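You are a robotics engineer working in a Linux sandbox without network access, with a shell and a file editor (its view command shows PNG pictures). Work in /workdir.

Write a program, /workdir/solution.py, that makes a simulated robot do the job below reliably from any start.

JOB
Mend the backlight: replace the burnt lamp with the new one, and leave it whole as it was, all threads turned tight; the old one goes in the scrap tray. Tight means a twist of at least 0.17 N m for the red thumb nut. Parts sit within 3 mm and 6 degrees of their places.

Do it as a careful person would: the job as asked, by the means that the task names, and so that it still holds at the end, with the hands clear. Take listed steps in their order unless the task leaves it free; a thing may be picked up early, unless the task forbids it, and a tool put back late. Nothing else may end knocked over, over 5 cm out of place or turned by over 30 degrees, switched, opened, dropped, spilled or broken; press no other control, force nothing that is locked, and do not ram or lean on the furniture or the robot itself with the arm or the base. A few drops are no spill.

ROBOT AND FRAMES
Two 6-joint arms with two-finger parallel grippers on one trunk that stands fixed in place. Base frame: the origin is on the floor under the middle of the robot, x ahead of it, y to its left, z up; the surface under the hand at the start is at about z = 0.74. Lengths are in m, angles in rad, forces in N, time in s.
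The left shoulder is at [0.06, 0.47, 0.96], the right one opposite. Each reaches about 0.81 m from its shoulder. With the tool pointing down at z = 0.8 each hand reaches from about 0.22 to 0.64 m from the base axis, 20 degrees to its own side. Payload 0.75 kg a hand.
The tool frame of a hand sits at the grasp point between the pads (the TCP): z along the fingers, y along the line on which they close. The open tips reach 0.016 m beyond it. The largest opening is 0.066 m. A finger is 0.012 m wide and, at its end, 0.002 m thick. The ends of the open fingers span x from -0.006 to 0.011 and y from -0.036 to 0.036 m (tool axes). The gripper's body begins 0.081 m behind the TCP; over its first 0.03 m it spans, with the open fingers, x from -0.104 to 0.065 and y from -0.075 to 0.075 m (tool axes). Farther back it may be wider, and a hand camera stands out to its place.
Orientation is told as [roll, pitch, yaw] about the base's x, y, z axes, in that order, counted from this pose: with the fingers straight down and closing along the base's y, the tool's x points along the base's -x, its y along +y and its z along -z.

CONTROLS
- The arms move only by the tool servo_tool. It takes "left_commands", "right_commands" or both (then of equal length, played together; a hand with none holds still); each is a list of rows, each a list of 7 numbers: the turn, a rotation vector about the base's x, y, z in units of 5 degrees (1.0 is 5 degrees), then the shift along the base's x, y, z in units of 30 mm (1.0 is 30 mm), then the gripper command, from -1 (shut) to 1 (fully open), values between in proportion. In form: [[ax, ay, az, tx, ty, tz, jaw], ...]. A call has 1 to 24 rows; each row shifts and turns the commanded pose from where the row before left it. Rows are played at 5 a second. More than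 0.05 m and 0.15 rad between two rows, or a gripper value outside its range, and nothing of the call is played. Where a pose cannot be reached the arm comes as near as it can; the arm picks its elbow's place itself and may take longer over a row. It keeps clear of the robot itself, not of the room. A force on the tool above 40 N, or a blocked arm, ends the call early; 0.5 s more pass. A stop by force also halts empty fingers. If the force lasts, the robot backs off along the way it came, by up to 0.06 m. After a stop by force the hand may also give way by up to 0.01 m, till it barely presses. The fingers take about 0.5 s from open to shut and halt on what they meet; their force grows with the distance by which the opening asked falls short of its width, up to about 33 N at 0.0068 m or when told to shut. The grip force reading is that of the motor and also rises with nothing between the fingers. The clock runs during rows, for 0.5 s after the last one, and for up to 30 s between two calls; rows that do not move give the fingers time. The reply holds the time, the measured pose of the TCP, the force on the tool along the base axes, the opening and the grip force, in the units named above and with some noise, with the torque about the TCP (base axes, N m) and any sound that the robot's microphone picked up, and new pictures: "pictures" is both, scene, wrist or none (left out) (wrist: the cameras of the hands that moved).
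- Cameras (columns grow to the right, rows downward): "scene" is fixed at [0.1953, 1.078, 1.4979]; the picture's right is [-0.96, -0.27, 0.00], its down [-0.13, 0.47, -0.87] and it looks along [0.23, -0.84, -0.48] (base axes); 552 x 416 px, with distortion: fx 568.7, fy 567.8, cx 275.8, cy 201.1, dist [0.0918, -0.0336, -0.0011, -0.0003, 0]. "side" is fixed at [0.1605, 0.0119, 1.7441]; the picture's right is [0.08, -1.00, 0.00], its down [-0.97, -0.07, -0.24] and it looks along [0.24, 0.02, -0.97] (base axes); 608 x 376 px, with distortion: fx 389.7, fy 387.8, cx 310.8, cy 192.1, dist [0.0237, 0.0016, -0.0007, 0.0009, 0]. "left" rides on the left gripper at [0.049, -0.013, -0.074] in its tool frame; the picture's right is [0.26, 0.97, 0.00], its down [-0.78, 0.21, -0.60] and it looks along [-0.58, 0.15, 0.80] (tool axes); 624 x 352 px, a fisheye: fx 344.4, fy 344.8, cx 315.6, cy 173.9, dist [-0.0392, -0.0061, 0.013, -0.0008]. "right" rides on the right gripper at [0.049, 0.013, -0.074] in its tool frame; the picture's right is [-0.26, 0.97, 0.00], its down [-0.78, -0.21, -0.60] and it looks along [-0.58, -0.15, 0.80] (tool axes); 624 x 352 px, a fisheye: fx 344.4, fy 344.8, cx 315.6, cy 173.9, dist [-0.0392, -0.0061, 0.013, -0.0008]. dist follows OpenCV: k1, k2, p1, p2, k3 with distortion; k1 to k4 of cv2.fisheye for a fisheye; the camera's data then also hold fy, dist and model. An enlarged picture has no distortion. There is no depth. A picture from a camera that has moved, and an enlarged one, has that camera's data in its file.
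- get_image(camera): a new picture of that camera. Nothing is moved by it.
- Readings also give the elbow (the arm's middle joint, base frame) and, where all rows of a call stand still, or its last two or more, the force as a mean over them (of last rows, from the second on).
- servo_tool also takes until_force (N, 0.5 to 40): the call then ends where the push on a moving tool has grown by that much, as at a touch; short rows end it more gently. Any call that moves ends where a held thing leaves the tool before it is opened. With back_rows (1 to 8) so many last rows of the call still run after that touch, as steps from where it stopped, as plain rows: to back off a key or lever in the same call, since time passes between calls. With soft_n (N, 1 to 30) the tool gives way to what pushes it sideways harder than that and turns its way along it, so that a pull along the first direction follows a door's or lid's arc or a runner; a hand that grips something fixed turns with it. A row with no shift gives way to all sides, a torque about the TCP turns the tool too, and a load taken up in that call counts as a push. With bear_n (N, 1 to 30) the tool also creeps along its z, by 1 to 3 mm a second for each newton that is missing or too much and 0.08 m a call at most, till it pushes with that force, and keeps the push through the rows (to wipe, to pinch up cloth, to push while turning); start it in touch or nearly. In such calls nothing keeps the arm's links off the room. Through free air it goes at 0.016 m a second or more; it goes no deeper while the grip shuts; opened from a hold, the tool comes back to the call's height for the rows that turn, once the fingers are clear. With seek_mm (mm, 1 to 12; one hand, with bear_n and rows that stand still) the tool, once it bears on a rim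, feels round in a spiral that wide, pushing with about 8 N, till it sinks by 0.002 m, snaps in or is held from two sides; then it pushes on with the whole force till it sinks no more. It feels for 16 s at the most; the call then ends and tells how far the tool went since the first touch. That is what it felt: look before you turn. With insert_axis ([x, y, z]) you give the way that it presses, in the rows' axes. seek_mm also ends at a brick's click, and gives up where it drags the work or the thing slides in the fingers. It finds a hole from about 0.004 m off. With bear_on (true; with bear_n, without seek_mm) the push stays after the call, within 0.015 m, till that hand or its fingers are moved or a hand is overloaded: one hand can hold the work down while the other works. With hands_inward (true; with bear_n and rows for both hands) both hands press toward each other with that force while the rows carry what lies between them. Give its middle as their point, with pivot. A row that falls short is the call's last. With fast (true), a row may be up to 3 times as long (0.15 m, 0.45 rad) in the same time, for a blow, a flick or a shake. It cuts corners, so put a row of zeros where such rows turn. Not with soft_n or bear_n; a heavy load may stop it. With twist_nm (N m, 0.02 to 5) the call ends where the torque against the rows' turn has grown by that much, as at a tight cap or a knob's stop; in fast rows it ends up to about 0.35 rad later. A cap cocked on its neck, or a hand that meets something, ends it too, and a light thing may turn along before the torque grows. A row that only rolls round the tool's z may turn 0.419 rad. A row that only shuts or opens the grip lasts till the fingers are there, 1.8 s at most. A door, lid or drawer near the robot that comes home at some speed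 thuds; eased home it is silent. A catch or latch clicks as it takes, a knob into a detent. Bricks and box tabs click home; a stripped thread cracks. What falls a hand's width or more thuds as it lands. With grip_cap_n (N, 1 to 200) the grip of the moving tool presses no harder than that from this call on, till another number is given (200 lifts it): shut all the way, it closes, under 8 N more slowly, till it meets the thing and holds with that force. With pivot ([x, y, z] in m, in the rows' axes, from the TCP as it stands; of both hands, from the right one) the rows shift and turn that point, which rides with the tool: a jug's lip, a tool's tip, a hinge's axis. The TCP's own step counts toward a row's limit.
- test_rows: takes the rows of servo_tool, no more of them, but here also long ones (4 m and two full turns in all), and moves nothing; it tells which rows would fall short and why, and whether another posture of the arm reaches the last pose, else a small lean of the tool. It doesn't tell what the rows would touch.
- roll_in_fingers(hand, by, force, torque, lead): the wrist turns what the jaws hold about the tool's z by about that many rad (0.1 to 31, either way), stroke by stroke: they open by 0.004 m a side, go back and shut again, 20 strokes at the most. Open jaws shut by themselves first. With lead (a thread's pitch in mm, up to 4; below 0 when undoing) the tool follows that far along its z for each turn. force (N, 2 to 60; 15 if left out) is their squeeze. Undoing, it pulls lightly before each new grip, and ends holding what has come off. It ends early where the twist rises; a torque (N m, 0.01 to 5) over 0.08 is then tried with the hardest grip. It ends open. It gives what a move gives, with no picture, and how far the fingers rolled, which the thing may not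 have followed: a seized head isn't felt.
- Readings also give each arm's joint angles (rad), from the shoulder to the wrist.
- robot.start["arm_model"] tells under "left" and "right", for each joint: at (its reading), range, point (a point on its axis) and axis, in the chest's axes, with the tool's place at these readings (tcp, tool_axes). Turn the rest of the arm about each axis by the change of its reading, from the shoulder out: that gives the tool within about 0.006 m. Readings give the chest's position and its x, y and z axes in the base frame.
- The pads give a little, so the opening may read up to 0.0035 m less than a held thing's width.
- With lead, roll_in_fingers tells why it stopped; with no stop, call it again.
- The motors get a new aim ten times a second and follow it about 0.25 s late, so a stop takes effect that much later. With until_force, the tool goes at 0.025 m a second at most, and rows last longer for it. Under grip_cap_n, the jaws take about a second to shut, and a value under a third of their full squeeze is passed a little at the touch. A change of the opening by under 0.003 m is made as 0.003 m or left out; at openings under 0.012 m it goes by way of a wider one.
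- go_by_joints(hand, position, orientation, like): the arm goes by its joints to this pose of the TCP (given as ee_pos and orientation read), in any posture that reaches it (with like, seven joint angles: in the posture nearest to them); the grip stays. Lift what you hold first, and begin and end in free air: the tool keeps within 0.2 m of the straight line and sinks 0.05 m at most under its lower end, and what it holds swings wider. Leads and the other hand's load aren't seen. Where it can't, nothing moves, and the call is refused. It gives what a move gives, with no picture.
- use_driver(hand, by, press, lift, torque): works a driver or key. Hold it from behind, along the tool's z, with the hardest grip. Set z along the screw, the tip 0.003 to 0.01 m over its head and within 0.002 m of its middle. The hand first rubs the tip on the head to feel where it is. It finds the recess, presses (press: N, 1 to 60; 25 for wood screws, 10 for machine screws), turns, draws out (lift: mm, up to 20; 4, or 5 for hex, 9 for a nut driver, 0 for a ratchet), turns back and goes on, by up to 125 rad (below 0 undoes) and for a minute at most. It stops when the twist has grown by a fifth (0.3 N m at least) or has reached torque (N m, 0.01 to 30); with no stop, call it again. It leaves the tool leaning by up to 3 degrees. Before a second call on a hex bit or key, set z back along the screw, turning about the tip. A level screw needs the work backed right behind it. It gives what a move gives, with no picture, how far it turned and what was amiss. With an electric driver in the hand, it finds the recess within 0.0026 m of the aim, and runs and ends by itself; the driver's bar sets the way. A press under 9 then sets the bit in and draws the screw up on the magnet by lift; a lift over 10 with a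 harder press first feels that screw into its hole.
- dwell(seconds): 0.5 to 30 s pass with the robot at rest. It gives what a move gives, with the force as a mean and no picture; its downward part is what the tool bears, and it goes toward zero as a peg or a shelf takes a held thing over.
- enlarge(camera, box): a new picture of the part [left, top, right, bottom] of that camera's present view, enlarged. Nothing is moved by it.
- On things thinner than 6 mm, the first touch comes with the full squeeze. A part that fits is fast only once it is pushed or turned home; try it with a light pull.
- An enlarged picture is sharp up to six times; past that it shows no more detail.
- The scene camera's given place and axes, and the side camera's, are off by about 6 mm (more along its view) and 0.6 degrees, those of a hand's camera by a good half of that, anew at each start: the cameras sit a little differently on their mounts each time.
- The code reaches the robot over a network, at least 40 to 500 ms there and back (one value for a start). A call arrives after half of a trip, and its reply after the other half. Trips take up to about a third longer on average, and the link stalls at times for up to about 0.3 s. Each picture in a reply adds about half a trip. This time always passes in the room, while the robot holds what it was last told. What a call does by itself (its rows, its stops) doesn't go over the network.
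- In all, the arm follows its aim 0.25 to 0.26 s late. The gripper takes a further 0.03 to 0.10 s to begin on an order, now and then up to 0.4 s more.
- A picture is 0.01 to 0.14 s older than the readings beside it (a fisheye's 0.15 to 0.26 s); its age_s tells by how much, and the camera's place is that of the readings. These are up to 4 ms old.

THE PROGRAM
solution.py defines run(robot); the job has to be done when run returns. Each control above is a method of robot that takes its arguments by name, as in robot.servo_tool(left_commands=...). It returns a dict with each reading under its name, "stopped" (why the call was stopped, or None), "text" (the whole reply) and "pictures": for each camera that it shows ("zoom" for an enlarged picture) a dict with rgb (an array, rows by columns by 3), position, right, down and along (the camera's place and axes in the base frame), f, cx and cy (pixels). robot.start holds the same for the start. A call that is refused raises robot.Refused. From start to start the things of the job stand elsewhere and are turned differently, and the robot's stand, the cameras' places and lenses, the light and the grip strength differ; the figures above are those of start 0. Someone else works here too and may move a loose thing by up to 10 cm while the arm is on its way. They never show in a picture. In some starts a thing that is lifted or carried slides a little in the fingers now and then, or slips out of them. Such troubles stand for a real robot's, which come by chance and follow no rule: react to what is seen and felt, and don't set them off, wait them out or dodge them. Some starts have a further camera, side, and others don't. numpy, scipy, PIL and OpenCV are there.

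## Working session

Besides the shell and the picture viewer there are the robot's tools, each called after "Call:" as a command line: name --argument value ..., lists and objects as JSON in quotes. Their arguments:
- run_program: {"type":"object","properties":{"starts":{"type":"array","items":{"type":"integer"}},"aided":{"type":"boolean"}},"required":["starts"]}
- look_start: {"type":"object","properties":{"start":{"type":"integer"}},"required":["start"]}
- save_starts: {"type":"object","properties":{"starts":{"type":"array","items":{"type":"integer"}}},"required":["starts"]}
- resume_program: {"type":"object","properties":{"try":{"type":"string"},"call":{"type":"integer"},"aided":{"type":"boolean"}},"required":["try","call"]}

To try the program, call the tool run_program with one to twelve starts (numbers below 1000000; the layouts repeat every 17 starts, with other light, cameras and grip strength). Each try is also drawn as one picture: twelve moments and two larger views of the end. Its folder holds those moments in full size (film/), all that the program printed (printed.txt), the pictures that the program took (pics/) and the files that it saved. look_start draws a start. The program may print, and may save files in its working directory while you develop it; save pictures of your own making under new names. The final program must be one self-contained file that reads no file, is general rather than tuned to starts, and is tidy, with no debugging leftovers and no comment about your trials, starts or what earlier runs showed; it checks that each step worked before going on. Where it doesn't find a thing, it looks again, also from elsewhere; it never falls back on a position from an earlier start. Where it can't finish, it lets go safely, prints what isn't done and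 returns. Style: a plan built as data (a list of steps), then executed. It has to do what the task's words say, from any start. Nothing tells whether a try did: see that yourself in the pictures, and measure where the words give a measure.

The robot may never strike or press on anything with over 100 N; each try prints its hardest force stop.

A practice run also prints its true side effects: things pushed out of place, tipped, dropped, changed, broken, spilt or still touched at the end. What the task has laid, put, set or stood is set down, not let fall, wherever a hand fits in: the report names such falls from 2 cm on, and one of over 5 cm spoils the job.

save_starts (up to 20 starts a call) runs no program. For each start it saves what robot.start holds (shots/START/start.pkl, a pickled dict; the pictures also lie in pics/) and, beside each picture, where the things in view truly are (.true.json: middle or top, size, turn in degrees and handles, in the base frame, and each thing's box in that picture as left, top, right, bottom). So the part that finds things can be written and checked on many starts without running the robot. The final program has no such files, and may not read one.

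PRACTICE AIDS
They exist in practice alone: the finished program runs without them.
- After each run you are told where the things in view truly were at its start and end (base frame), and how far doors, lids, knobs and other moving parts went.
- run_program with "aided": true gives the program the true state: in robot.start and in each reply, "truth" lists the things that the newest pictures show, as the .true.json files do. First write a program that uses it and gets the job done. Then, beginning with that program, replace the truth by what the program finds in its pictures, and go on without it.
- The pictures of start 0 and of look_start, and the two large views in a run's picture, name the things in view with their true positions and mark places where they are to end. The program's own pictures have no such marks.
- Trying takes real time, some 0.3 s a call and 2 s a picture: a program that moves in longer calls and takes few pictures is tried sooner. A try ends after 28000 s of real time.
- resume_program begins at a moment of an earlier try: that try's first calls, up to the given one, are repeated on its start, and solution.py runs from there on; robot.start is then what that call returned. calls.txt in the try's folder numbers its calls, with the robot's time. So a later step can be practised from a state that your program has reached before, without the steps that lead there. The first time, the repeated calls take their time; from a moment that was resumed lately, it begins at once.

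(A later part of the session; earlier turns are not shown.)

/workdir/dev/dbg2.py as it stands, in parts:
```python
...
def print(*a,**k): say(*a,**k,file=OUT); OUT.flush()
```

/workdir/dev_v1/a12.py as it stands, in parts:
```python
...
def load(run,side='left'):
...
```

```bash
cd /workdir; cat dev/p3_arm.py
```

```text
# ---------------------------------------------------------------- arms

JOINTS = [0, 1, 3, 4, 5, 6]
MOUNT = {"left": twist([0.04858, -0.01287, -0.07398, -0.5438, -0.4185, 1.2640]),
         "right": twist([0.04858, 0.01287, -0.07398, -0.4482, -0.5824, 1.7590])}
PLAY = np.array([0.003, 0.014, 0.004, 0.0015, 0.002, 0.006])  # rad that a command runs ahead of its joint
SAG = np.array([0.0, -0.02, -0.008, 0.0, 0.0, 0.0])  # rad between command and joint under the arm's weight
TIP = 0.016  # fingertips beyond the TCP
PAD = 0.003  # middle of the fingertips along the tool's x
OPEN = 0.066
FINGER_LINES = 1e-3 * np.array([[[0.0, -0.2, 15.8], [6.5, -0.1, 16.0], [0, -1, 1]],
                                [[-2.9, 0.3, 10.8], [-13.3, 3.2, -17.8], [-1, -1, 0]],
                                [[9.4, 3.4, 12.2], [13.0, 11.2, -5.6], [1, 1, 1]]])
FINGER_HULL = 1e-3 * np.array([[-1.5, -0.3, 16], [9, -0.3, 16], [9, 2, 16], [-1.5, 2, 16], [-22, 5, -42],
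                               [24, 5, -42], [20, 27, -40], [-20, 27, -40], [14, 30, -18], [14, 42, -30]])
BOX_WIDE, BOX_NEAR, BOX_TIPS = [70, 0, 554, 352], [130, 20, 490, 230], [205, 30, 425, 200]


class Arm:
    """One arm: its kinematics, what its camera has taught about their errors, and its moves."""

    def __init__(self, robot, side):
        self.robot, self.side = robot, side
        model, chest = robot.start["arm_model"][side], np.array(robot.start["chest position"])
        self.home = np.array(model["at"])[JOINTS]
        self.limits = np.array(model["range"])[JOINTS]
        self.points = np.array(model["point"])[JOINTS] + chest
        self.axes = np.array(model["axis"])[JOINTS]
        self.axes /= np.linalg.norm(self.axes, axis=1, keepdims=True)
        axes = Rotation.from_matrix(np.array(model["tool_axes"]).T).as_matrix()
        self.home_tool = pose(np.array(model["tcp"]) + chest, axes)
        # errors: six joint offsets, the shoulder's place, the camera's seat, two wrist joints' give
        self.errors = np.zeros(17)
        self.doubt = np.diag(np.square([0.05] + [0.025] * 5 + [0.025, 0.025, 0.015] + [0.0035] * 3 + [0.006] * 3 + [0.05] * 2))
        self.q = self.home
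        self._read(robot.start)
        self.sag, self.command, self.opening = SAG, self.q, OPEN
        self.adrift, self.still, self.knows_seat = True, True, False  # adrift: the command is not known exactly
        self.held, self.hold = None, None  # the thing in the fingers, and its pose in the tool's frame

    # -- kinematics

    def _chain(self, q):
        T, points, axes = np.eye(4), [], []
        for point, axis, angle in zip(self.points, self.axes, q - self.home):
            points.append(apply(T, point))
            axes.append(T[:3, :3] @ axis)
            R = rotmat(axis * angle)
            T = T @ pose(point - R @ point, R)
        T = T @ self.home_tool
        return T, np.vstack([np.cross(axes, T[:3, 3] - points).T, np.transpose(axes)])

    def _true(self, q, errors):
        J = self._chain(q)[1]
        q = q + errors[:6] + np.r_[0, 0, 0, errors[15:] * J[2, 3:5], 0]
        T, J = self._chain(q)
        return pose(errors[6:9]) @ T, J

    def _seat(self, errors):
        return MOUNT[self.side] @ twist(errors[9:15])

    def solve(self, goal, q=None, true=True):
        """Joint readings that put the tool at the goal, or None."""
        q = np.array(self.q if q is None else q)
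        for _ in range(40):
            T, J = self._true(q, self.errors) if true else self._chain(q)
            miss = gap(T, goal)
            if np.abs(miss).max() < 2e-6:
                return q
            step = np.linalg.solve(J.T @ J + 1e-6 * np.eye(6), J.T @ miss)
            q += step * min(1.0, 0.4 / np.abs(step).max())
            q[2] = max(q[2], 0.22)
        return None

    @property
    def tool(self):
        return self._true(self.q, self.errors)[0]

    @property
    def seat(self):
        return self._seat(self.errors)

    # -- readings and pictures

    def _read(self, reply):
        side = self.side
        self.reply = reply
        self.width = reply[side + "_gripper_width"]
        self.force, self.twist = np.array(reply[side + "_ft_force"]), reply[side + "_ft_torque"][2]
        q = np.array(reply[side + "_joint angles"])[JOINTS]
        R = Rotation.from_euler("xyz", reply[side + "_orientation"]).as_matrix() @ DOWN[:3, :3]
        self._refine(q, pose(reply[side + "_ee_pos"], R), 6e-4)

    def _refine(self, q, tool, turn_noise):
        """Blends the coarse joint readings with the finer reading of the tool's pose."""
        T, J = self._chain(q)
        w = 1 / np.square([1e-4] * 3 + [turn_noise] * 3)
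        self.q = q + np.linalg.solve(J.T @ (J * w[:, None]) + np.eye(6) / 1e-3 ** 2, J.T @ (w * gap(T, tool)))

    def look(self, box=BOX_NEAR):
        if not self.still:
            self.rest()
        view = View(self.robot.enlarge(camera=self.side, box=box)["pictures"]["zoom"])
        self._refine(self.q, view.camera @ inv(MOUNT[self.side]), 1e-4)
        view.camera = self.tool @ self.seat
        view.slopes = self._slopes(lambda errors: self._true(self.q, errors)[0] @ self._seat(errors))
        J = adjoint(inv(view.camera) @ pose(self.tool[:3, 3])) @ self._chain(self.q)[1]
        view.doubt = view.slopes @ self.doubt @ view.slopes.T + J @ J.T * 8e-4 ** 2 + spread(2e-4, 2e-4, 1e-3, 1e-3)
        for side in (-1, 1):
            view.mask_out(apply(inv(self.seat), (FINGER_HULL + [0, self.width / 2, 0]) * [1, side, 1]))
        return view

    def _slopes(self, camera):
        back = inv(camera(self.errors))
        return np.transpose([untwist(back @ camera(self.errors + step)) / 1e-5 for step in 1e-5 * np.eye(17)])

    def learn(self, slopes, fit):
        """Learns the arm's errors from how far a fit lies from its guess."""
        gain = self.doubt @ slopes.T @ np.linalg.inv(fit.doubt)
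        self.errors = self.errors + gain @ untwist(fit.guess @ inv(fit.seen))
        self.doubt = self.doubt - gain @ (fit.doubt - fit.left) @ gain.T

    def learn_seat(self):
        """Finds how the camera sits on its mount from the outline of the fingers, at two openings."""
        def fingers(eye):
            lines = FINGER_LINES + np.outer([1, 1, 0], [0, self.width / 2, 0])
            return [line_edge("black", *line * [1, side, 1], 0.001) for side in (-1, 1) for line in lines]
        slopes, fits = self._slopes(self._seat), []
        for opening in (0.036, OPEN):
            self.jaws(opening)
            view = self.look()
            view.free = np.ones_like(view.free)
            fits.append(Fit(view, fingers, inv(self.seat), slopes @ self.doubt @ slopes.T + spread(1e-4, 1e-4, 2e-4, 2e-4)))
        self.knows_seat = all(fit.good(0.7) for fit in fits) and norm(gap(fits[0].seen, fits[1].seen)[:3]) < 0.0015
        if self.knows_seat:
            self.learn(slopes, fits[1])

    def loosen(self):
        """Allows for a new landmark, whose place is known only roughly."""
        self.doubt = self.doubt + np.diag(np.square([0.006] + [0.002] * 5 + [0.003] * 3 + [0] * 8))

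    def in_hand(self, view):
        """Fits the held thing, takes over its pose in the fingers, and masks it out of the view."""
        thing, fits = self.held, []
        doubt = np.diag(np.square([0.003, 0.0006, 0.003, 0.01, 0.06, 0.01]))
        if thing.round:  # its picture does not tell its depth
            doubt = spread(0.001, 1e-5, 1e-5, 1e-5)
        for sunk in np.arange(0, thing.top - 0.005, 0.01):
            guess = inv(self.seat) @ shift(z=sunk) @ self.hold
            fits.append(Fit(view, thing.outline, guess, adjoint(guess) @ doubt @ adjoint(guess).T, thing.rough))
            if fits[-1].good(0.75):
                break
        fit = max(fits, key=lambda fit: fit.share)
        if fit.good(0.6):
            self.hold = self.seat @ fit.seen
        view.mask_out(apply(inv(self.seat) @ self.hold, thing.corners()), 6)
        return fit

    def empty(self):
        return self.width < 2 * min(self.held.half[1], PLATE[1]) - 0.006

    def reach(self, point):
        return norm(point[:2] - self.points[1][:2] - self.errors[6:8])

    def heading(self, point):
        towards = point - self.points[1]
        return np.arctan2(towards[1], towards[0])

    def overlook(self, point, distance, yaw, pitch=0.0):
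        """A pose that shows the point in the clear part of the picture; the hand leans out if it must."""
        camera, heading = self.seat[:3, 3], self.heading(point)
        ray = np.array([-0.32, -6 * camera[1], 0.945])
        for lean in np.arange(0, 0.9, 0.07):
            R = level((0, 0, 0), heading) @ turn(y=-lean) @ turn(z=yaw - heading) @ turn(y=pitch) @ DOWN
            goal = pose(point - R[:3, :3] @ (camera + distance * ray), R)
            if self.posture(goal, 0.7) is not None:
                return goal
        return None

    # -- moves

    def _load(self, q):
        """How hard the arm's weight bears on each joint, against a middling posture."""
        return np.array([1, (self.reach(self._chain(q)[0][:3, 3]) / 0.49) ** 2, 1, 1, 1, 1])

    def _hold(self, q):
        """The command that would hold the joints there if they had no friction."""
        return q + self.sag * self._load(q)

    def wake(self, q):
        """Goes by the joints to these readings; from then on the command is known exactly."""
        self.command = self._hold(q)
        goal = self._chain(self.command)[0]
        angles = Rotation.from_matrix((goal @ DOWN)[:3, :3]).as_euler("xyz")
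        self._read(self.robot.go_by_joints(hand=self.side, position=goal[:3, 3].tolist(), orientation=angles.tolist(),
                                           like=np.insert(self.command, 2, 0).tolist()))
        self.adrift, self.still = bool(self.reply["stopped"]), False

    def play(self, rows, **options):
        self.still = not np.any(rows)
        rows = [[float(v) for v in row] + [self.opening / OPEN * 2 - 1] for row in rows]
        for first in range(0, len(rows), 24):
            self._read(self.robot.servo_tool(**{self.side + "_commands": rows[first:first + 24]}, **options))
            if self.reply["stopped"]:
                self.command, self.adrift = self._hold(self.q), True
                raise Failed("the %s hand was stopped: %s" % (self.side, self.reply["stopped"]))

    def rest(self, rows=1, **options):
        self.play(np.zeros((rows, 6)), **options)

    def jaws(self, opening, **options):
        self.opening = min(opening, OPEN)
        self.rest(3, **options)

    def drive(self, commands, **options):
        """Takes the command through these joint angles, one set a row."""
        rows = []
        for command in commands:
            step = gap(self._chain(self.command)[0], self._chain(command)[0])
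            longest = 0.145 if (command - self.command)[:5].any() else 0.41
            parts = int(max(norm(step[:3]) / 0.048, norm(step[3:]) / longest)) + 1
            rows += [np.r_[step[3:] / np.radians(5), step[:3] / 0.03] / parts] * parts
            self.command = command
        self.play(rows, **options)

    def follow(self, path, free=True, **options):
        """Drives through joint readings, taking up each joint's play as it sets off."""
        lead = np.clip((self.command - self._hold(self.q)) / (PLAY * self._load(self.q)), -1, 1)
        last, run, commands = self.q, np.zeros(6), []
        for q in path:
            way = np.sign(q - last) * (np.abs(q - last) > 3e-4)
            run = np.where(way * run < 0, 0, run) + q - last
            lead, last = np.where(way != 0, way, lead), q
            commands.append(self._hold(q) + lead * PLAY * self._load(q))
        self.drive(commands, **options)
        if free:
            self.sag = self.sag - 0.1 * np.clip(self.q - last, -0.01, 0.01) * (np.abs(run) > 0.015)

    def line(self, goal, speed):
        """Joint readings that take the TCP to the goal in a straight line, easing in and out."""
        start, end = self.tool, self.posture(goal)
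        if end is None:
            raise Failed("the %s hand cannot reach %s" % (self.side, goal[:3, 3].round(3)))
        length = norm(goal[:3, 3] - start[:3, 3])
        n = int(max(length / (0.2 * speed), np.abs(end - self.q).max() / min(0.13, 2 * speed)) * 1.2) + 1
        path = []
        for t in np.arange(1, n + 1) / n:
            t -= np.sin(2 * np.pi * t) / (8 * np.pi)
            q = self.q + t * (end - self.q)
            straight = self.solve(pose(start[:3, 3] + t * (goal - start)[:3, 3], self._true(q, self.errors)[0]), q)
            path.append(q if straight is None else straight)
        return path

    def glide(self, goal, speed=0.15, free=True):
        self.follow(self.line(goal, speed), free)

    def posture(self, goal, bend=0.42):
        """Joint readings for the goal with the elbow up and bent at least so far, or None."""
        heading = self.heading(goal[:3, 3])
        roll = wrap(yaw_of(goal @ DOWN) - heading)
        q = self.solve(goal, [heading * self.axes[0, 2], 0.6, 1.1, 0.0, 1.45, roll])
        if q is None or q[2] < bend or (q < self.limits[:, 0] + 0.04).any() or (q > self.limits[:, 1] - 0.04).any():
            return None
        return q

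    def trim(self, step):
        """One small correction of the joints that leaves the sticky shoulder where it is."""
        step = step * [1, 0, 1, 1, 1, 1]
        lead = 0.5 * np.clip(self.command - self._hold(self.q), -PLAY, PLAY) * [1, 0, 1, 1, 1, 1]
        lead = np.where(np.abs(step) > 0.25 * PLAY, PLAY * np.sign(step), lead)
        self.drive([self._hold(self.q + step) + lead])

    def settle(self, goal, within, height=0.002, tries=10):
        """Corrects until the readings put the tool at the goal; the demand eases with each try."""
        weights = np.array([1, 1, 0.5, 0.05, 0.05, 0.06])
        for done in range(tries):
            miss, J = gap(self.tool, goal), self._chain(self.q)[1]
            if norm(miss[:2]) < within * (1 + done / tries) and abs(miss[2]) < height and norm(miss[3:]) < 0.016:
                return
            if abs(np.linalg.solve(J, miss)[1]) > 0.014:
                self.glide(goal, 0.05)
            else:
                self.trim(np.linalg.lstsq(J * weights[:, None] * [1, 0, 1, 1, 1, 1], miss * weights, rcond=None)[0])

    def sunk(self, q, height):
        """These joint readings, with the shoulder alone turned to put the TCP at that height."""
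        for _ in range(3):
            T, J = self._true(q, self.errors)
            q = q + np.eye(6)[1] * (height - T[2, 3]) / J[2, 1]
        return q

    def aim(self, goal, hover):
        """Hovers so that the shoulder alone can take the tool down to the goal, however it sticks."""
        end = self.posture(goal)
        above = self._true(self.sunk(end, goal[2, 3] + hover), self.errors)[0]
        if norm(gap(self.tool, above)[:3]) > 0.003:
            self.glide(above, 0.04)
        for done in range(12):
            miss = gap(self._true(self.sunk(self.q, goal[2, 3]), self.errors)[0], goal)
            if norm(miss[:2]) < 0.0004 * (1 + done / 8) and norm(miss[3:]) < 0.012:
                return
            self.trim(end - self.q)

    def dip(self, height):
        self.relax()
        self.follow(np.linspace(self.q, self.sunk(self.q, height), 5)[1:], free=False)

    def nearest(self, goal):
        """The goal, drawn in toward the shoulder as far as need be."""
        inward = rotmat((0, 0, self.heading(goal[:3, 3])))[:, 0]
        drawn = (pose(-pull * inward) @ goal for pull in np.arange(0, 0.2, 0.005))
        return next((T for T in drawn if self.posture(T, 0.55) is not None), goal)

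    def rise(self, height, speed=0.08):
        """Goes straight up to that height, if it is below it."""
        if self.tool[2, 3] < height - 0.004:
            self.glide(self.nearest(shift(z=height - self.tool[2, 3]) @ self.tool), speed)

    def travel(self, goal, height, speed=0.15):
        """Goes to the goal and keeps above that height on the way."""
        if norm(gap(self.tool, goal)[:2]) > 0.02 or norm(gap(self.tool, goal)[3:]) > 0.3:
            self.rise(height)
            if goal[2, 3] < height - 0.004:
                self.glide(self.nearest(shift(z=height - goal[2, 3]) @ goal), speed)
                speed = 0.08
        self.glide(self.nearest(goal), speed)

    def shove(self, goal):
        """Slides a gripped thing over the board. A push outward bends the arm down, so it is aimed higher."""
        way = goal[:2, 3] - self.tool[:2, 3]
        rise = 0.012 * max(np.cos(np.arctan2(way[1], way[0]) - self.heading(goal[:3, 3])), 0)
        self.follow([q + rise * np.linalg.inv(self._chain(q)[1])[:, 2] for q in self.line(goal, 0.04)], free=False)
        for _ in range(8):
            miss = gap(self.tool, goal) * [1, 1, 0, 0, 0, 1]
            if norm(miss[:2]) < 0.001 and abs(miss[5]) < 0.008:
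                break
            self.nudge(miss * min(0.7, 0.004 / (norm(miss[:2]) + 1e-9)))

    def press(self, goal, beyond):
        """Goes down gently and aims beyond the goal; tells how far above the goal it came to rest."""
        self.glide(shift(z=-beyond) @ goal, 0.02, free=False)
        return self.tool[2, 3] - goal[2, 3]

    def relax(self):
        """Puts the command in the middle of the play, so that the arm neither creeps nor pushes."""
        self.drive([self._hold(self.q)])

    def roll(self, to, **options):
        """Rolls the last joint to that reading."""
        angles = np.linspace(self.command[5], to, int(abs(to - self.command[5]) / 0.4) + 2)[1:]
        self.drive([np.r_[self.command[:5], angle] for angle in angles], **options)

    def wind(self, end, twist):
        """Rolls clockwise toward that reading, step by step, till it twice meets the twist; tells whether it did."""
        felt, met = 0.0, 0
        while met < 2 and self.command[5] > end:
            self.roll(max(self.command[5] - np.clip(1.5 * (twist - felt), 0.07, 0.35), end))
            felt = self.twist
            if felt > twist / 2:
                self.rest()
                felt = (felt + self.twist) / 2
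            met += felt >= twist
        return met == 2

    def wiggle(self):
        """Stirs the fingertips round, so that a part pressed on a pin finds its way."""
        angles = np.linspace(0, 4 * np.pi, 17)[1:]
        stir = [np.sin(a / 4) * np.array([0, 0, 0, 0.012 * np.cos(a), 0.012 * np.sin(a), 0]) for a in angles]
        self.drive(self.command + np.array(stir))

    def nudge(self, step, **options):
        """Shifts and turns the command a little, without regard to the play."""
        self.drive([self.command + np.linalg.solve(self._chain(self.command)[1], step)], **options)
```

```bash
cd /workdir; cat dev/p1_geom.py dev/p2_vis.py
```

```text
import itertools

import cv2
import numpy as np
from scipy.spatial.transform import Rotation


class Failed(Exception):
    """A step could not be done."""


class OutOfReach(Failed):
    """No grip takes the thing where it is to go."""


# ---------------------------------------------------------------- poses

def rotmat(v):
    return cv2.Rodrigues(np.asarray(v, float))[0]


def rotvec(R):
    return Rotation.from_matrix(R[:3, :3]).as_rotvec()


def pose(p=(0, 0, 0), R=None):
    T = np.eye(4)
    T[:3, 3] = p
    if R is not None:
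        T[:3, :3] = R[:3, :3]
    return T


def shift(x=0.0, y=0.0, z=0.0):
    return pose((x, y, z))


def turn(x=0.0, y=0.0, z=0.0):
    return pose(R=rotmat((x, y, z)))


def level(p, yaw):
    return pose(p, rotmat((0, 0, yaw)))


def twist(x):
    return pose(x[:3], rotmat(x[3:]))


def untwist(T):
    return np.r_[T[:3, 3], rotvec(T)]


def inv(T):
    return pose(-T[:3, :3].T @ T[:3, 3], T[:3, :3].T)


def apply(T, P):
    return np.asarray(P, float) @ T[:3, :3].T + T[:3, 3]


def adjoint(T):
    """Maps a small motion given in the frame T into the frame that T is given in."""
    R = T[:3, :3]
    return np.block([[R, np.cross(T[:3, 3], R.T).T], [np.zeros((3, 3)), R]])


def gap(T, goal):
    """Shift and turn, in the outer axes, that take T to the goal."""
    return np.r_[goal[:3, 3] - T[:3, 3], rotvec(goal[:3, :3] @ T[:3, :3].T)]


def yaw_of(T):
    return np.arctan2(T[1, 0] - T[0, 1], T[0, 0] + T[1, 1])


def tilt_of(T):
    return np.arccos(np.clip(T[2, 2], -1, 1))


def wrap(angle, period=2 * np.pi):
    return (angle + period / 2) % period - period / 2


def norm(v):
    return float(np.linalg.norm(v))


def spread(xy, z, tilt, yaw):
    """Covariance of a pose in its own frame."""
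    return np.diag(np.square([xy, xy, z, tilt, tilt, yaw]))


DOWN = pose(R=np.diag([-1.0, 1.0, -1.0]))


# ---------------------------------------------------------------- pictures

CUES = {  # from the logarithms of red, green and blue: greater on the thing than beside it
    "warm": lambda r, g, b: r - b,
    "red": lambda r, g, b: 1.5 * (r - g),
    "tan": lambda r, g, b: 2.4 * (r - g) - 0.8 * (g - b),
    "light": lambda r, g, b: 1.5 * g,
    "dark": lambda r, g, b: -g,
    "black": lambda r, g, b: -np.maximum(np.maximum(r, g), np.maximum(b, np.log(62))),
    "slate": lambda r, g, b: 1.5 * (r - b) - g,
}


def sample(image, uv):
    flat = uv.reshape(len(uv), -1, 2).astype(np.float32)
    out = cv2.remap(image, flat[..., 0], flat[..., 1], cv2.INTER_LINEAR, borderMode=cv2.BORDER_REPLICATE)
    return out.reshape(uv.shape[:-1] + image.shape[2:])


class View:
    """An undistorted picture with its camera."""

    def __init__(self, picture):
        self.rgb = picture["rgb"].astype(np.float32)
        self.f = picture["f"]
        self.centre = np.array([picture["cx"], picture["cy"]])
        axes = np.column_stack([picture[k] for k in ("right", "down", "along")])
        self.camera = pose(picture["position"], Rotation.from_matrix(axes).as_matrix())
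        self.doubt = spread(0.008, 0.012, 0.012, 0.012)
        self.free = np.ones(self.rgb.shape[:2], np.uint8)
        self.logs = np.log(cv2.GaussianBlur(self.rgb, (0, 0), 0.8) + 12)

    def project(self, P):
        return P[..., :2] / np.maximum(P[..., 2:], 1e-4) * self.f + self.centre

    def cue(self, name):
        return CUES[name](*cv2.split(self.logs))

    def sees(self, uv):
        inside = (uv > 4).all(-1) & (uv < np.array(self.free.shape[::-1]) - 5).all(-1)
        inside[inside] = self.free[uv[inside, 1].astype(int), uv[inside, 0].astype(int)] > 0
        return inside

    def fit(self, outline, place, doubt, rough=0.0):
        """Fits a thing near a place in the room; the doubt is that of the place, in the thing's own frame."""
        guess = inv(self.camera) @ place
        fit = Fit(self, outline, guess, self.doubt + adjoint(guess) @ doubt @ adjoint(guess).T, rough)
        fit.place = self.camera @ fit.seen
        return fit

    def mask_out(self, P, margin=4):
        """Leaves the outline of these points (camera frame) out of all fits."""
        hull = cv2.convexHull(np.clip(self.project(P), -2e4, 2e4).astype(np.int32))
        cv2.fillConvexPoly(self.free, hull, 0)
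        cv2.polylines(self.free, [hull], True, 0, 2 * margin)


# An outline is a list of (cue, points, tangents, outward normals) in the thing's frame.

def line_edge(cue, a, b, outward, step=0.002):
    a, b = np.array(a, float), np.array(b, float)
    n = max(2, int(norm(b - a) / step))
    P = a + ((np.arange(n) + 0.5) / n)[:, None] * (b - a)
    return cue, P, np.tile((b - a) / norm(b - a), (n, 1)), np.tile(np.array(outward, float), (n, 1))


def silhouette(P, outward, low, high, bevel, eye):
    """Moves points of a plan to where the bevelled wall over them ends, as seen from the eye."""
    corners = np.array([(-bevel, high), (0, high - bevel), (0, low + bevel), (-bevel, low)])
    Q = P * [1, 1, 0] + corners[:, None, :1] * outward + corners[:, None, 1:] * [0, 0, 1]
    out = ((Q - eye) * outward).sum(2) / np.maximum(eye[2] - Q[..., 2], 1e-3)
    return Q[out.argmax(0), np.arange(len(P))]


def box_edges(cue, half, low, high, eye, bevel=0.0, hole=False, walls=True, centre=(0, 0), step=0.0025):
    """Outline of an upright block, or of a window; without walls, only where its top ends it."""
    edges = []
    for axis in (0, 1):
        for side in (-1, 1):
            along, outward = np.zeros((2, 3))
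            along[1 - axis], outward[axis] = half[1 - axis] - 0.001 - bevel, -side if hole else side
            mid = np.r_[centre, 0] + side * half[axis] * np.abs(outward)
            if walls or (eye - mid) @ outward < 0:
                mid = silhouette(mid[None], outward[None], low, high, bevel, eye)[0]
                edges.append(line_edge(cue, mid - along, mid + along, outward, step))
    return edges


def round_edge(cue, centre, radius, low, high, eye, bevel=0.0, hole=False, n=40):
    """Outline of an upright cylinder, or of a bore."""
    a = (np.arange(n) + 0.5) * 2 * np.pi / n
    radial = np.column_stack([np.cos(a), np.sin(a), np.zeros(n)])
    outward = -radial if hole else radial
    P = silhouette(np.r_[centre, 0] + radius * radial, outward, low, high, bevel, eye)
    return cue, P, np.cross([0, 0, 1], radial), outward


def unhidden(edges, eye, blocks):
    """Drops the points that blocks, given as (low corner, high corner), hide from the eye."""
    kept = []
    for cue, P, tangent, outward in edges:
        seen = np.ones(len(P), bool)
        for Q in (P, P + 0.001 * outward):
            ray = np.where(np.abs(eye - Q) < 1e-9, 1e-9, eye - Q)
            for low, high in blocks:
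                a, b = (np.add(low, 3e-4) - Q) / ray, (np.subtract(high, 3e-4) - Q) / ray
                enter, leave = np.minimum(a, b).max(1), np.maximum(a, b).min(1)
                seen &= ~((enter < leave) & (leave > 0) & (enter < 1))
        kept.append((cue, P[seen], tangent[seen], outward[seen]))
    return kept


class Fit:
    """Fits an outline to a picture. `seen` is the thing's pose in the camera's frame."""

    def __init__(self, view, outline, guess, doubt, rough=0.0):
        self.view, self.outline, self.guess, self.doubt = view, outline, guess, doubt
        self.seen, self.left, self.share, self.count = guess, doubt, 0.0, 0
        self.cues = {}
        if not self._lay_out():
            return
        J = self._slopes()
        reach = 3 * np.sqrt(np.einsum("ij,jk,ik->i", J, doubt, J).mean())
        if reach > 9:
            self._search(min(reach, 90))
        slack = rough * view.f / max(guess[2, 3], 0.05)
        for span in (10, 7, 5, 3, 3):
            if span < reach + 3 and self._lay_out():
                self._solve(*self._find_edges(span + slack), span / 2.5 + 2 * slack)
        if self._lay_out():
            target, weight = self._find_edges(3 + slack)
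            miss = ((target - self.uv) * self.normal).sum(1)
            self.hits = (np.abs(miss) < 1.2 + slack) & (weight > 0.3)
            self.share, self.count = self.hits.mean(), int(self.hits.sum())

    def good(self, share=0.55, count=25):
        return self.share >= share and self.count >= count

    def _lay_out(self):
        """Projects the outline; keeps the points that the picture shows."""
        view, T = self.view, self.seen
        edges = self.outline(inv(T)[:3, 3])
        names = np.concatenate([[e[0]] * len(e[1]) for e in edges])
        P, tangent, outward = (np.vstack([e[i] for e in edges]) for i in (1, 2, 3))
        uv = view.project(apply(T, P))
        along = view.project(apply(T, P + 1e-4 * tangent)) - uv
        normal = along[:, ::-1] * [1, -1] / (np.linalg.norm(along, axis=1, keepdims=True) + 1e-12)
        normal *= np.sign(((view.project(apply(T, P + 1e-4 * outward)) - uv) * normal).sum(1, keepdims=True))
        keep = view.sees(uv) & (apply(T, P)[:, 2] > 0.015)
        self.names, self.P, self.uv, self.normal = names[keep], P[keep], uv[keep], normal[keep]
        for name in set(self.names) - set(self.cues):
            self.cues[name] = view.cue(name)
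        return keep.sum() >= 8

    def _slopes(self):
        """How far each edge point moves along its normal per small motion of the thing."""
        Q = apply(self.seen, self.P)
        g = self.view.f / Q[:, 2:] * np.column_stack([self.normal, -(self.normal * Q[:, :2]).sum(1) / Q[:, 2]])
        return np.hstack([g, np.cross(Q, g)])

    def _search(self, reach):
        """Slides, turns and scales the outline over the blurred picture."""
        steps = np.arange(-reach, reach + 1, 3.0)
        slides = np.stack(np.meshgrid(steps, steps), -1).reshape(-1, 2)
        free = cv2.erode(self.view.free, np.ones((7, 7), np.uint8))[..., None]
        slopes = {name: np.dstack(np.gradient(cv2.GaussianBlur(image, (0, 0), 3))[::-1]) * free
                  for name, image in self.cues.items()}
        pick = np.arange(len(self.P)) % (1 + len(self.P) // 160) == 0
        middle, best = self.uv.mean(0), (-np.inf,)
        turns = np.linspace(-1, 1, 7) * min(0.14, 3 * np.sqrt(np.trace(self.doubt[3:, 3:]) / 2))
        for angle in turns:
            for scale in (0.94, 1.0, 1.06) if reach > 25 else (1.0,):
                moved = scale * (self.uv - middle) @ rotmat((0, 0, angle))[:2, :2].T + middle
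                score = -0.02 * np.square(slides / reach).sum(1) * pick.sum() / 10
                for name, slope in slopes.items():
                    k = pick & (self.names == name)
                    if k.any():
                        fall = -(sample(slope, moved[k] + slides[:, None]) * self.normal[k]).sum(2)
                        score = score + np.clip(fall, -0.03, 0.07).sum(1)
                if score.max() > best[0]:
                    best = score.max(), moved + slides[score.argmax()]
        self._solve(best[1], np.ones(len(self.P)), 30, noise=1.0)

    def _find_edges(self, span):
        steps = np.arange(-span - 1, span + 1.01, 0.5)
        sideways = np.arange(-2, 3)[:, None] * (self.normal[:, ::-1] * [1, -1])[:, None, None]
        grid = self.uv[:, None, None] + steps[:, None, None] * self.normal[:, None, None] + sideways
        profile = np.zeros(grid.shape[:2])
        for name, image in self.cues.items():
            if (self.names == name).any():
                profile[self.names == name] = sample(image, grid[self.names == name]).mean(2)
        fall, at = profile[:, :-4] - profile[:, 4:], steps[2:-2]
        best = (np.minimum(fall, 0.5) + 0.1 * fall - 0.1 * (at / span) ** 2).argmax(1)
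        offset, strength = at[best], fall[np.arange(len(best)), best]
        if span <= 3:
            colour = sample(self.view.rgb, grid).mean(2)
            change = np.square(colour[:, 2:] - colour[:, :-2]).sum(2) * (np.abs(steps[1:-1] - offset[:, None]) < 1.6)
            offset = (change * steps[1:-1]).sum(1) / (change.sum(1) + 1e-9)
        return self.uv + offset[:, None] * self.normal, np.clip(strength / 0.2 - 0.25, 0, 1)

    def _solve(self, target, weight, scale, noise=None):
        prior = np.linalg.inv(self.doubt)
        noise = noise or 1.0 + scale / 2  # px; neighbours share their errors
        for _ in range(5):
            miss = ((target - self.view.project(apply(self.seen, self.P))) * self.normal).sum(1)
            w = weight / (1 + (miss / scale) ** 2) ** 2 / noise ** 2
            J = self._slopes()
            self.left = np.linalg.inv(J.T @ (J * w[:, None]) + prior)
            step = self.left @ (J.T @ (w * miss) + prior @ untwist(self.guess @ inv(self.seen)))
            self.seen = twist(step) @ self.seen
```

```bash
cd /workdir; cat dev/p4_shapes.py; cat rep.py; cat dev/lib.py
```

```text
# ---------------------------------------------------------------- the parts (x along a part, z up from its foot)

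BOARD = 0.748  # top of the kit's board; both arms are calibrated against it
BOARD_HALF, BOARD_SHIFT = (0.160, 0.340), -0.230  # the board, in the frame of its rails
BASE, BASE_TOP = (0.095, 0.045), 0.016
STUD, STUD_TOP, PIN, PIN_TOP = 0.068, 0.075, 0.036, 0.0223
PLATE, WINDOW, PILE = (0.080, 0.028), (0.050, 0.022), 0.048  # the pile: reflector, diffuser, pane and frame
LAYERS = (0.020, 0.028, 0.036)  # where the upper three begin
PILE_TOP = BASE_TOP + PILE
LAMP, LAMP_TOP = (0.043, 0.017), 0.010
NUT, NUT_TOP = (0.012, 0.012), 0.014
TRAY, TRAY_TOP, TRAY_FLOOR = (0.075, 0.055), 0.025, 0.004
RAILS, RAIL_TOP = (0.140, 0.045), 0.008
SPARE = 0.007  # between an open finger and the part


def block(half, low, high, x=0.0):
    return (x - half[0], -half[1], low), (x + half[0], half[1], high)


def framed(outer, inner, floor, top):
    """A floor with four walls round it, as (place, half size, top) of each."""
    (x, y), (a, b) = np.add(outer, inner) / 2, np.subtract(outer, inner) / 2
    return [(shift(), outer, floor)] + [wall for side in (-1, 1) for wall in (
        (shift(x=side * x), (a, outer[1]), top), (shift(y=side * y), (outer[0], b), top))]


def frame_edges(top, eye, others=()):
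    """Outline of the wooden frame whose top face lies at that height."""
    (a, b), (c, d), low, high = PLATE, np.add(WINDOW, 0.001), top - 0.012, top - 0.001
    bars = [((-a, -b, low), (a, -d, high)), ((-a, d, low), (a, b, high)),
            ((-a, -b, low), (-c, b, high)), ((c, -b, low), (a, b, high))]
    edges = box_edges("warm", PLATE, low - 0.0005, top, eye, 0.00075)
    edges += box_edges("warm", np.subtract(WINDOW, 0.00007), low - 0.001, top, eye, 0.0017, hole=True)
    return unhidden(edges, eye, bars + list(others))


def base_edges(eye, others=()):
    return unhidden(box_edges("slate", np.subtract(BASE, 0.0002), 0, BASE_TOP, eye, 0.0012, walls=False), eye, others)


def whole_outline(eye):
    nuts = [block((0.013, 0.013), PILE_TOP, PILE_TOP + 0.02, x) for x in (-STUD, STUD)]
    return frame_edges(PILE_TOP, eye, nuts) + base_edges(eye, nuts + [block(PLATE, BASE_TOP, PILE_TOP)])


def pile_outline(eye):
    return frame_edges(PILE, eye)


def lamp_holes(eye):
    return [round_edge("light", (x, 0), 0.0025, LAMP_TOP, LAMP_TOP, eye, hole=True, n=16) for x in (-PIN, PIN)]


def new_outline(eye):
    edges = box_edges("light", np.subtract(LAMP, 0.0002), LAMP_TOP, LAMP_TOP, eye) + lamp_holes(eye)
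    if norm(eye) < 0.22:
        for diode in [(0.012 * i, 0.009 * j) for i in range(-2, 3) for j in (-1, 0, 1)]:
            edges += box_edges("warm", (0.0025, 0.0025), 0.0107, 0.0111, eye, centre=diode)
    return edges


def burnt_outline(eye):
    return box_edges("tan", np.subtract(LAMP, 0.0002), 0, LAMP_TOP, eye, walls=False) + lamp_holes(eye)


def nut_outline(eye):
    """The far part of the nut's rim; its near wall mirrors the room."""
    cue, P, tangent, outward = round_edge("red", (0, 0), 0.01183, 0.0129, 0.0129, eye, n=120)
    far = outward @ eye < 0.25 * norm(eye[:2])
    return [(cue, P[far], tangent[far], outward[far])]


def tray_outline(eye):
    return box_edges("warm", TRAY, 0, TRAY_TOP, eye, 0.001, walls=False, step=0.004)


def rails_outline(eye):
    return [edge for y in (-RAILS[1], RAILS[1])
            for edge in box_edges("warm", (RAILS[0], 0.004), 0, RAIL_TOP, eye, centre=(0, y), step=0.005)]


# Where a part may be, from the logarithms of red, green and blue on a map seen from above.

MAP_STEP = 0.0015
MAP = np.dstack(np.meshgrid(np.arange(0.17, 0.68, MAP_STEP), np.arange(-0.62, 0.62, MAP_STEP)))


def disc(size):
    return cv2.getStructuringElement(cv2.MORPH_ELLIPSE, (int(size / MAP_STEP) | 1,) * 2)


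def brown(r, g, b):
    return [(r - g > low) & (r - g < 0.75) & (g - b > 0.1) & (g - b < r - g + 0.4) for low in (0.06, 0.15)]


def red(r, g, b):
    return [(r - g > low) & (g - b < 0.6 * (r - g)) for low in (0.55, 0.8)]


def yellow(r, g, b):
    return [(r - g < 0.35) & (g - b > r - g + low) & (r - g > -0.12) for low in (0.2, 0.35)]


def bright(r, g, b):
    return [(r > r.max() - less) & (r - g < 0.25) for less in (0.08, 0.16, 0.28, 0.45)]


def dark(r, g, b):
    return [g < g.max() - less for less in (0.6, 0.9, 1.2)]


def wooden(r, g, b):
    return [(cv2.morphologyEx(r - b, cv2.MORPH_TOPHAT, disc(0.025)) > 0.18) & (r - g < 0.3)]


class Thing:
    """A part of the kit: how it looks, how it is gripped and where it was last seen."""

    def __init__(self, name, outline, colour, half, top, grip=0.003, seat=None, patch=None, offsets=(0,)):
        self.name, self.outline, self.colour, self.half, self.top = name, outline, colour, half, top
        self.grip, self.seat = grip, seat  # the fingertips over its foot; its place on the backlight's base
        self.patch, self.offsets = patch or half, offsets  # its coloured patch, and its middle from there
        self.round = half == NUT
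        self.rough = 0.0003 if self.round else 0.0
        self.spins = np.arange(0, 2 * np.pi, np.pi / 6 if self.round else np.pi)
        self.holds = (0, -0.022, 0.022) if half == LAMP else (0,)  # where along it the fingers may go
        self.blocks = [(shift(), half, top)]  # what a hand must keep clear of
        self.share = 0.7  # how much of its outline a picture has to show
        self.place, self.mounted, self.lost, self.askew = None, False, False, False

    def level(self, height=None):
        return level(np.r_[self.place[:2, 3], height or self.place[2, 3]], yaw_of(self.place))

    def stance(self):
        return self.place if self.askew else self.level()

    def corners(self):
        return [(x * self.half[0], y * self.half[1], z) for x in (-1, 1) for y in (-1, 1) for z in (0, self.top)]

    def bodies(self, place):
        return [(place @ offset, half, place[2, 3] + top) for offset, half, top in self.blocks]

    def fit(self, view, place, doubt=0.003, height=0.002):
        yaw, tilt = 0.0 if self.round else min(10 * doubt, 0.08), min(30 * doubt, 0.2) if self.askew else 0.004
        place = place if self.askew else level(place[:3, 3], yaw_of(place))
        return view.fit(self.outline, place, spread(doubt, height, tilt, yaw), self.rough)

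    def guesses(self, view, floor):
        """Places of the patches that have the thing's colour and size, the likeliest first."""
        uv = view.project(apply(inv(view.camera), np.dstack([MAP, np.full(MAP.shape[:2], floor + self.top)])))
        shown, found, places = view.sees(uv), [], []
        for mask in self.colour(*cv2.split(sample(view.logs, uv) * shown[..., None])):
            mask = cv2.morphologyEx((mask & shown).astype(np.uint8), cv2.MORPH_CLOSE, disc(0.007))
            for contour in cv2.findContours(mask, cv2.RETR_LIST, cv2.CHAIN_APPROX_SIMPLE)[0]:
                middle, size, angle = cv2.minAreaRect(contour)
                yaw = np.radians(angle) + (size[0] < size[1]) * np.pi / 2
                misfit = np.abs(np.log((np.sort(size)[::-1] * MAP_STEP / 2 + 0.004) / np.add(self.patch, 0.004))).max()
                place = level(np.r_[MAP[0, 0] + np.multiply(middle, MAP_STEP), floor], yaw)
                found += [(misfit, place @ shift(y=y)) for y in self.offsets if misfit < 0.35]
        for _, place in sorted(found, key=lambda entry: entry[0]):
            if all(norm((place - other)[:2, 3]) > 0.006 for other in places):
                places.append(place)
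        return places[:6]

    def search(self, view, floors, height):
        """Places on or near these floors at which the outline fits the picture, the best first."""
        guesses, places = [place for floor in floors for place in self.guesses(view, floor)], []
        fits = [self.fit(view, self.fit(view, place, 0.005, height).place, 0.002, height) for place in guesses]
        for fit in sorted(fits, key=lambda fit: -fit.share):
            off_floor = np.abs(fit.place[2, 3] - np.array(floors)).min() - np.sqrt(view.doubt[2, 2])
            if fit.good(self.share - 0.1 * self.lost) and off_floor < 0.008 + height and all(
                    norm(view.project(fit.seen[:3, 3]) - uv) > 15 for uv, _ in places):
                places.append((view.project(fit.seen[:3, 3]), fit.place))
        return [place for _, place in places[:3]]

    def covers(self, place):
        return self.place is not None and (np.abs((inv(self.place) @ place)[:2, 3]) < self.half).all()

    def take_place(self, place):
        """Takes over a fitted place, turned end for end if that keeps its former heading."""
        flip = self.place is not None and abs(wrap(yaw_of(place) - yaw_of(self.place))) > np.pi / 2
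        self.place, self.lost = place @ turn(z=np.pi * flip), False


def gaps(points, yaw, half, body, body_half):
    """Gaps between a rectangle, put at each of these points, and a body's rectangle."""
    A, B = rotmat((0, 0, yaw))[:2, :2], rotmat((0, 0, yaw_of(body)))[:2, :2]
    axes = np.hstack([A, B])
    return (np.abs((points - body[:2, 3]) @ axes) - np.abs(axes.T @ A) @ half - np.abs(axes.T @ B) @ body_half).max(-1)


def finger_room(thing, points, yaw, bodies, foot):
    """The least gap that open fingers round the thing, whose foot is so high, would leave to these bodies."""
    least = np.ones(len(points))
    for body, half, top in bodies:
        over = min(top - foot - thing.grip, 0.05)
        if over > -0.003:
            hand = 0.008 + 0.3 * over, min(thing.half[1] + SPARE, OPEN / 2) + 0.004 + 0.85 * over
            least = np.minimum(least, gaps(points, yaw, hand, body, half))
    return least


def room(thing, points, yaw, bodies):
    """The least gap that the thing on the board, or the fingers round it, would leave to these bodies."""
    own = [gaps(points, yaw, thing.half, body, half) for body, half, _ in bodies]
    return np.min(own + [finger_room(thing, points, yaw, bodies, BOARD)], axis=0)
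class F:
    def __init__(s,p): s.p='/workdir/dev/'+p; s.s=open(s.p).read()
    def __call__(s,a,b):
        assert s.s.count(a)==1,(s.s.count(a),a)
        s.s=s.s.replace(a,b); open(s.p,'w').write(s.s)
    def between(s,a,b,new):
        i=s.s.index(a); j=s.s.index(b,i); s.s=s.s[:i]+new+s.s[j:]; open(s.p,'w').write(s.s)
import pickle,numpy as np
exec(''.join(open('/workdir/dev/'+f).read() for f in ('p1_geom.py','p2_vis.py','p3_arm.py','p4_shapes.py','p5_job.py','dbg.py')))
class Fake:
    def __init__(s,start): s.start=start
def rd(r,side): return pose(r[side+'_ee_pos'],Rotation.from_euler('xyz',r[side+'_orientation']).as_matrix()@DOWN[:3,:3])
def views(run):
    out={}
    for l in pickle.load(open(run+'/log.pkl','rb')):
        v=View(dict(rgb=cv2.imread(run+'/'+l['name']+'.png')[...,::-1],f=l['f'],cx=l['c'][0],cy=l['c'][1],position=l['camera'][:3,3],right=l['camera'][:3,0],down=l['camera'][:3,1],along=l['camera'][:3,2]))
        v.doubt=l['doubt']; v.meta=l
        if 'free' in l: v.free=l['free']
        out[l['name']]=v
    return out
def rect(v,place,half,z,res,grid=None):
    x=np.arange(-half[0],half[0],res); y=np.arange(half[1],-half[1],-res); X,Y=np.meshgrid(x,y)
    uv=v.project(apply(inv(v.camera)@place,np.dstack([X,Y,0*X+z]))); im=sample(v.rgb,uv)[...,::-1].astype(np.uint8).copy()
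    if grid:
        for g in np.arange(-int(half[0]/grid),int(half[0]/grid)+1)*grid: u=int(round((g+half[0])/res)); cv2.line(im,(u,0),(u,12),(0,0,255)); cv2.putText(im,'%d'%round(g*1000),(u-6,22),0,0.3,(0,0,255))
        for g in np.arange(-int(half[1]/grid),int(half[1]/grid)+1)*grid: u=int(round((half[1]-g)/res)); cv2.line(im,(0,u),(12,u),(0,0,255)); cv2.putText(im,'%d'%round(g*1000),(14,u+3),0,0.3,(0,0,255))
    return im
def vw(run,n,cache={}):
    if run not in cache: cache[run]={l['n']:l for l in pickle.load(open(run+'/log.pkl','rb')) if 'n' in l}
    l=cache[run][n]
    import os
    Z=sorted((x for x in os.listdir(run+'/pics') if x.endswith('zoom.png')),key=lambda x:int(x.split('_')[0])); f=run+'/pics/'+Z[len(Z)-len(cache[run])+sorted(cache[run]).index(n)]
    v=View(dict(rgb=cv2.imread(f)[...,::-1],f=l['f'],cx=l['c'][0],cy=l['c'][1],position=l['camera'][:3,3],right=l['camera'][:3,0],down=l['camera'][:3,1],along=l['camera'][:3,2]))
    v.doubt=l['doubt']; v.meta=l
    for side in (-1,1): v.mask_out(apply(inv(l['seat']),(FINGER_HULL+[0,l['width']/2,0])*[1,side,1]))
    return v
def crop(fit,r=130,k=600,gain=1.0):
    v=fit.view; c=fit.uv.mean(0); s=k/(2*r); M=np.array([[s,0,k/2-s*c[0]],[0,s,k/2-s*c[1]]]); im=cv2.warpAffine(np.clip(v.rgb[...,::-1]*gain,0,255).astype(np.uint8),M,(k,k),flags=cv2.INTER_CUBIC)
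    for u,g in zip(fit.uv,fit.hits): cv2.circle(im,tuple(int(round(x)) for x in M@np.r_[u,1]),1,(0,255,0) if g else (255,255,0),-1)
    return im
def sheet(ims,cols,out='/tmp/m.png'):
    ims=list(ims)
    while len(ims)%cols: ims.append(ims[0]*0)
    cv2.imwrite(out,np.vstack([np.hstack(ims[i:i+cols]) for i in range(0,len(ims),cols)]))
def P(T): return '(%.1f %.1f %.1f|%.1f t%.1f)'%(*(T[:3,3]*1000),np.degrees(yaw_of(T)),np.degrees(tilt_of(T)))
```

```bash
cd /workdir; ls runs | tail -30; cat runs/045_start28/log.txt | head -80; python3 - <<'E'
import pickle
s,c=pickle.load(open('runs/045_start28/calls.pkl','rb'))
for t in s['truth']: print(t)
E
```

```text
036_start23
036_start27
036_start3
036_start4
037_start27
038_start14
039_start14
040_start11
040_start13
040_start15
040_start5
040_start7
040_start8
041_start10
041_start17
041_start18
041_start21
041_start22
041_start6
042_start13
043_start13
044_start13
045_start15
045_start22
045_start24
045_start25
045_start26
045_start28
045_start29
045_start30
== 0 #0 find the backlight
== 1 #13 calibrate the arms
== 2 #36 find the other things
== 3 #66 lay out the work
   home (470.3 138.1 748.1|-88.0 t0.0) work (437.3 168.0 748.0|-88.0 t0.0) shelf (430.2 367.9 756.0|-88.0 t0.0) new (339.8 -194.8 747.3|42.3 t0.0) tray (521.1 -95.5 748.0|92.1 t0.0) rails (435.2 368.1 748.0|2.0 t0.0)
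== 4 #69 lay the new lamp ready
   #91 in hand new lamp [0.1, 0.1, -2.9] [0.13, -0.29, -0.25] 0.93 208 w 0.033
== 5 #124 draw the backlight within easy reach
== 6 #163 take off the near thumb nut
h0.5 h0.2 h0.9 h1.9 h2.7 h3.6 h4.5 h5.4 h5.7 h6.1 == 7 #254 take off the far thumb nut
h0.5 h0.1 h0.9 h1.8 h2.7 h3.6 h4.5 h5.3 h5.7 h5.7 == 8 #345 lift the frames off the studs
== 9 #372 put the burnt lamp in the scrap tray
  !! #390 Failed('the left hand was stopped: stopped in row 10 (left hand): the held thing left the tool; the commanded pose is now the measured one') at [('scrap_lamp', 1332), ('bring', 1183), ('set_down', 1167), ('carry', 1163), ('travel', 625), ('glide', 556), ('follow', 536), ('drive', 525), ('play', 507)]
   #428 in hand burnt lamp [1.2, -0.3, -1.9] [0.08, -4.56, 0.2] 1.0 90 w 0.0334
== 10 #437 set the new lamp on its pins
   #471 over seat [0.0, -0.5, 3.5] hold [3.4, -0.0, 19.6]
   #474 over seat [0.0, -0.4, 0.7] hold [3.4, -0.0, 19.6]
== 11 #480 put the frames back on the studs
   #502 in hand pile of frames [0.0, 0.0, 0.0] [0.0, 0.0, 0.0] 0.28 53 w 0.055
  !! #502 Failed('the pile of frames has slipped') at [('refit_pile', 1399), ('thread_on', 1360), ('dip', 1349), ('check_hold', 1148)]
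   #506 in hand pile of frames [0.0, 0.0, 0.0] [0.0, 0.0, 0.0] 0.3 58 w 0.055
  !! #506 Failed('the pile of frames has slipped') at [('recover', 1472), ('let_go', 1465), ('set_down', 1168), ('check_hold', 1148)]
   #509 in hand pile of frames [0.0, 0.0, 0.0] [0.0, 0.0, 0.0] 0.24 47 w 0.055
  !! #509 Failed('the pile of frames has slipped') at [('recover', 1472), ('let_go', 1465), ('set_down', 1168), ('check_hold', 1148)]
   #512 in hand pile of frames [0.0, 0.0, 0.0] [0.0, 0.0, 0.0] 0.29 56 w 0.055
  !! #512 Failed('the pile of frames has slipped') at [('recover', 1472), ('let_go', 1465), ('set_down', 1168), ('check_hold', 1148)]
   #515 in hand pile of frames [0.0, 0.0, 0.0] [0.0, 0.0, 0.0] 0.29 56 w 0.055
{'name': 'new lamp', 'centre': [0.337, -0.189, 0.753], 'size': [0.086, 0.034, 0.01], 'yaw': 40.0, 'tilt': 0, 'foot_top_z': [0.748, 0.758]}
{'name': 'white reflector', 'centre': [0.475, 0.14, 0.774], 'size': [0.16, 0.056, 0.02], 'yaw': -90.0, 'tilt': 0, 'foot_top_z': [0.764, 0.784]}
{'name': 'blue diffuser frame', 'centre': [0.475, 0.14, 0.788], 'size': [0.16, 0.056, 0.008], 'yaw': -90.0, 'tilt': 0, 'foot_top_z': [0.784, 0.792]}
{'name': 'opal pane', 'centre': [0.475, 0.14, 0.796], 'size': [0.16, 0.056, 0.008], 'yaw': -90.0, 'tilt': 0, 'foot_top_z': [0.792, 0.8]}
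{'name': 'wooden field frame', 'centre': [0.475, 0.14, 0.806], 'size': [0.16, 0.056, 0.012], 'yaw': -90.0, 'tilt': 0, 'foot_top_z': [0.8, 0.812]}
{'name': 'red thumb nut', 'centre': [0.475, 0.208, 0.819], 'size': [0.024, 0.024, 0.014], 'yaw': -90.0, 'tilt': 0, 'foot_top_z': [0.812, 0.826]}
{'name': 'red thumb nut', 'centre': [0.475, 0.072, 0.819], 'size': [0.024, 0.024, 0.014], 'yaw': -90.0, 'tilt': 0, 'foot_top_z': [0.812, 0.826]}
{'name': 'scrap tray', 'top': [0.52, -0.095, 0.752], 'size': [0.142, 0.102], 'yaw': 90.0}
{'name': 'scrap tray', 'centre': [0.52, -0.095, 0.76], 'size': [0.15, 0.11, 0.025], 'yaw': -90.0, 'tilt': 0, 'foot_top_z': [0.748, 0.773]}
{'name': 'backlight base', 'centre': [0.475, 0.14, 0.786], 'size': [0.19, 0.09, 0.075], 'yaw': -90.0, 'tilt': 0, 'foot_top_z': [0.748, 0.823]}
{'name': 'repair kit board', 'centre': [0.45, 0.14, 0.748], 'size': [0.68, 0.32, 0.016], 'yaw': -90.0, 'tilt': 0, 'foot_top_z': [0.74, 0.756]}
```

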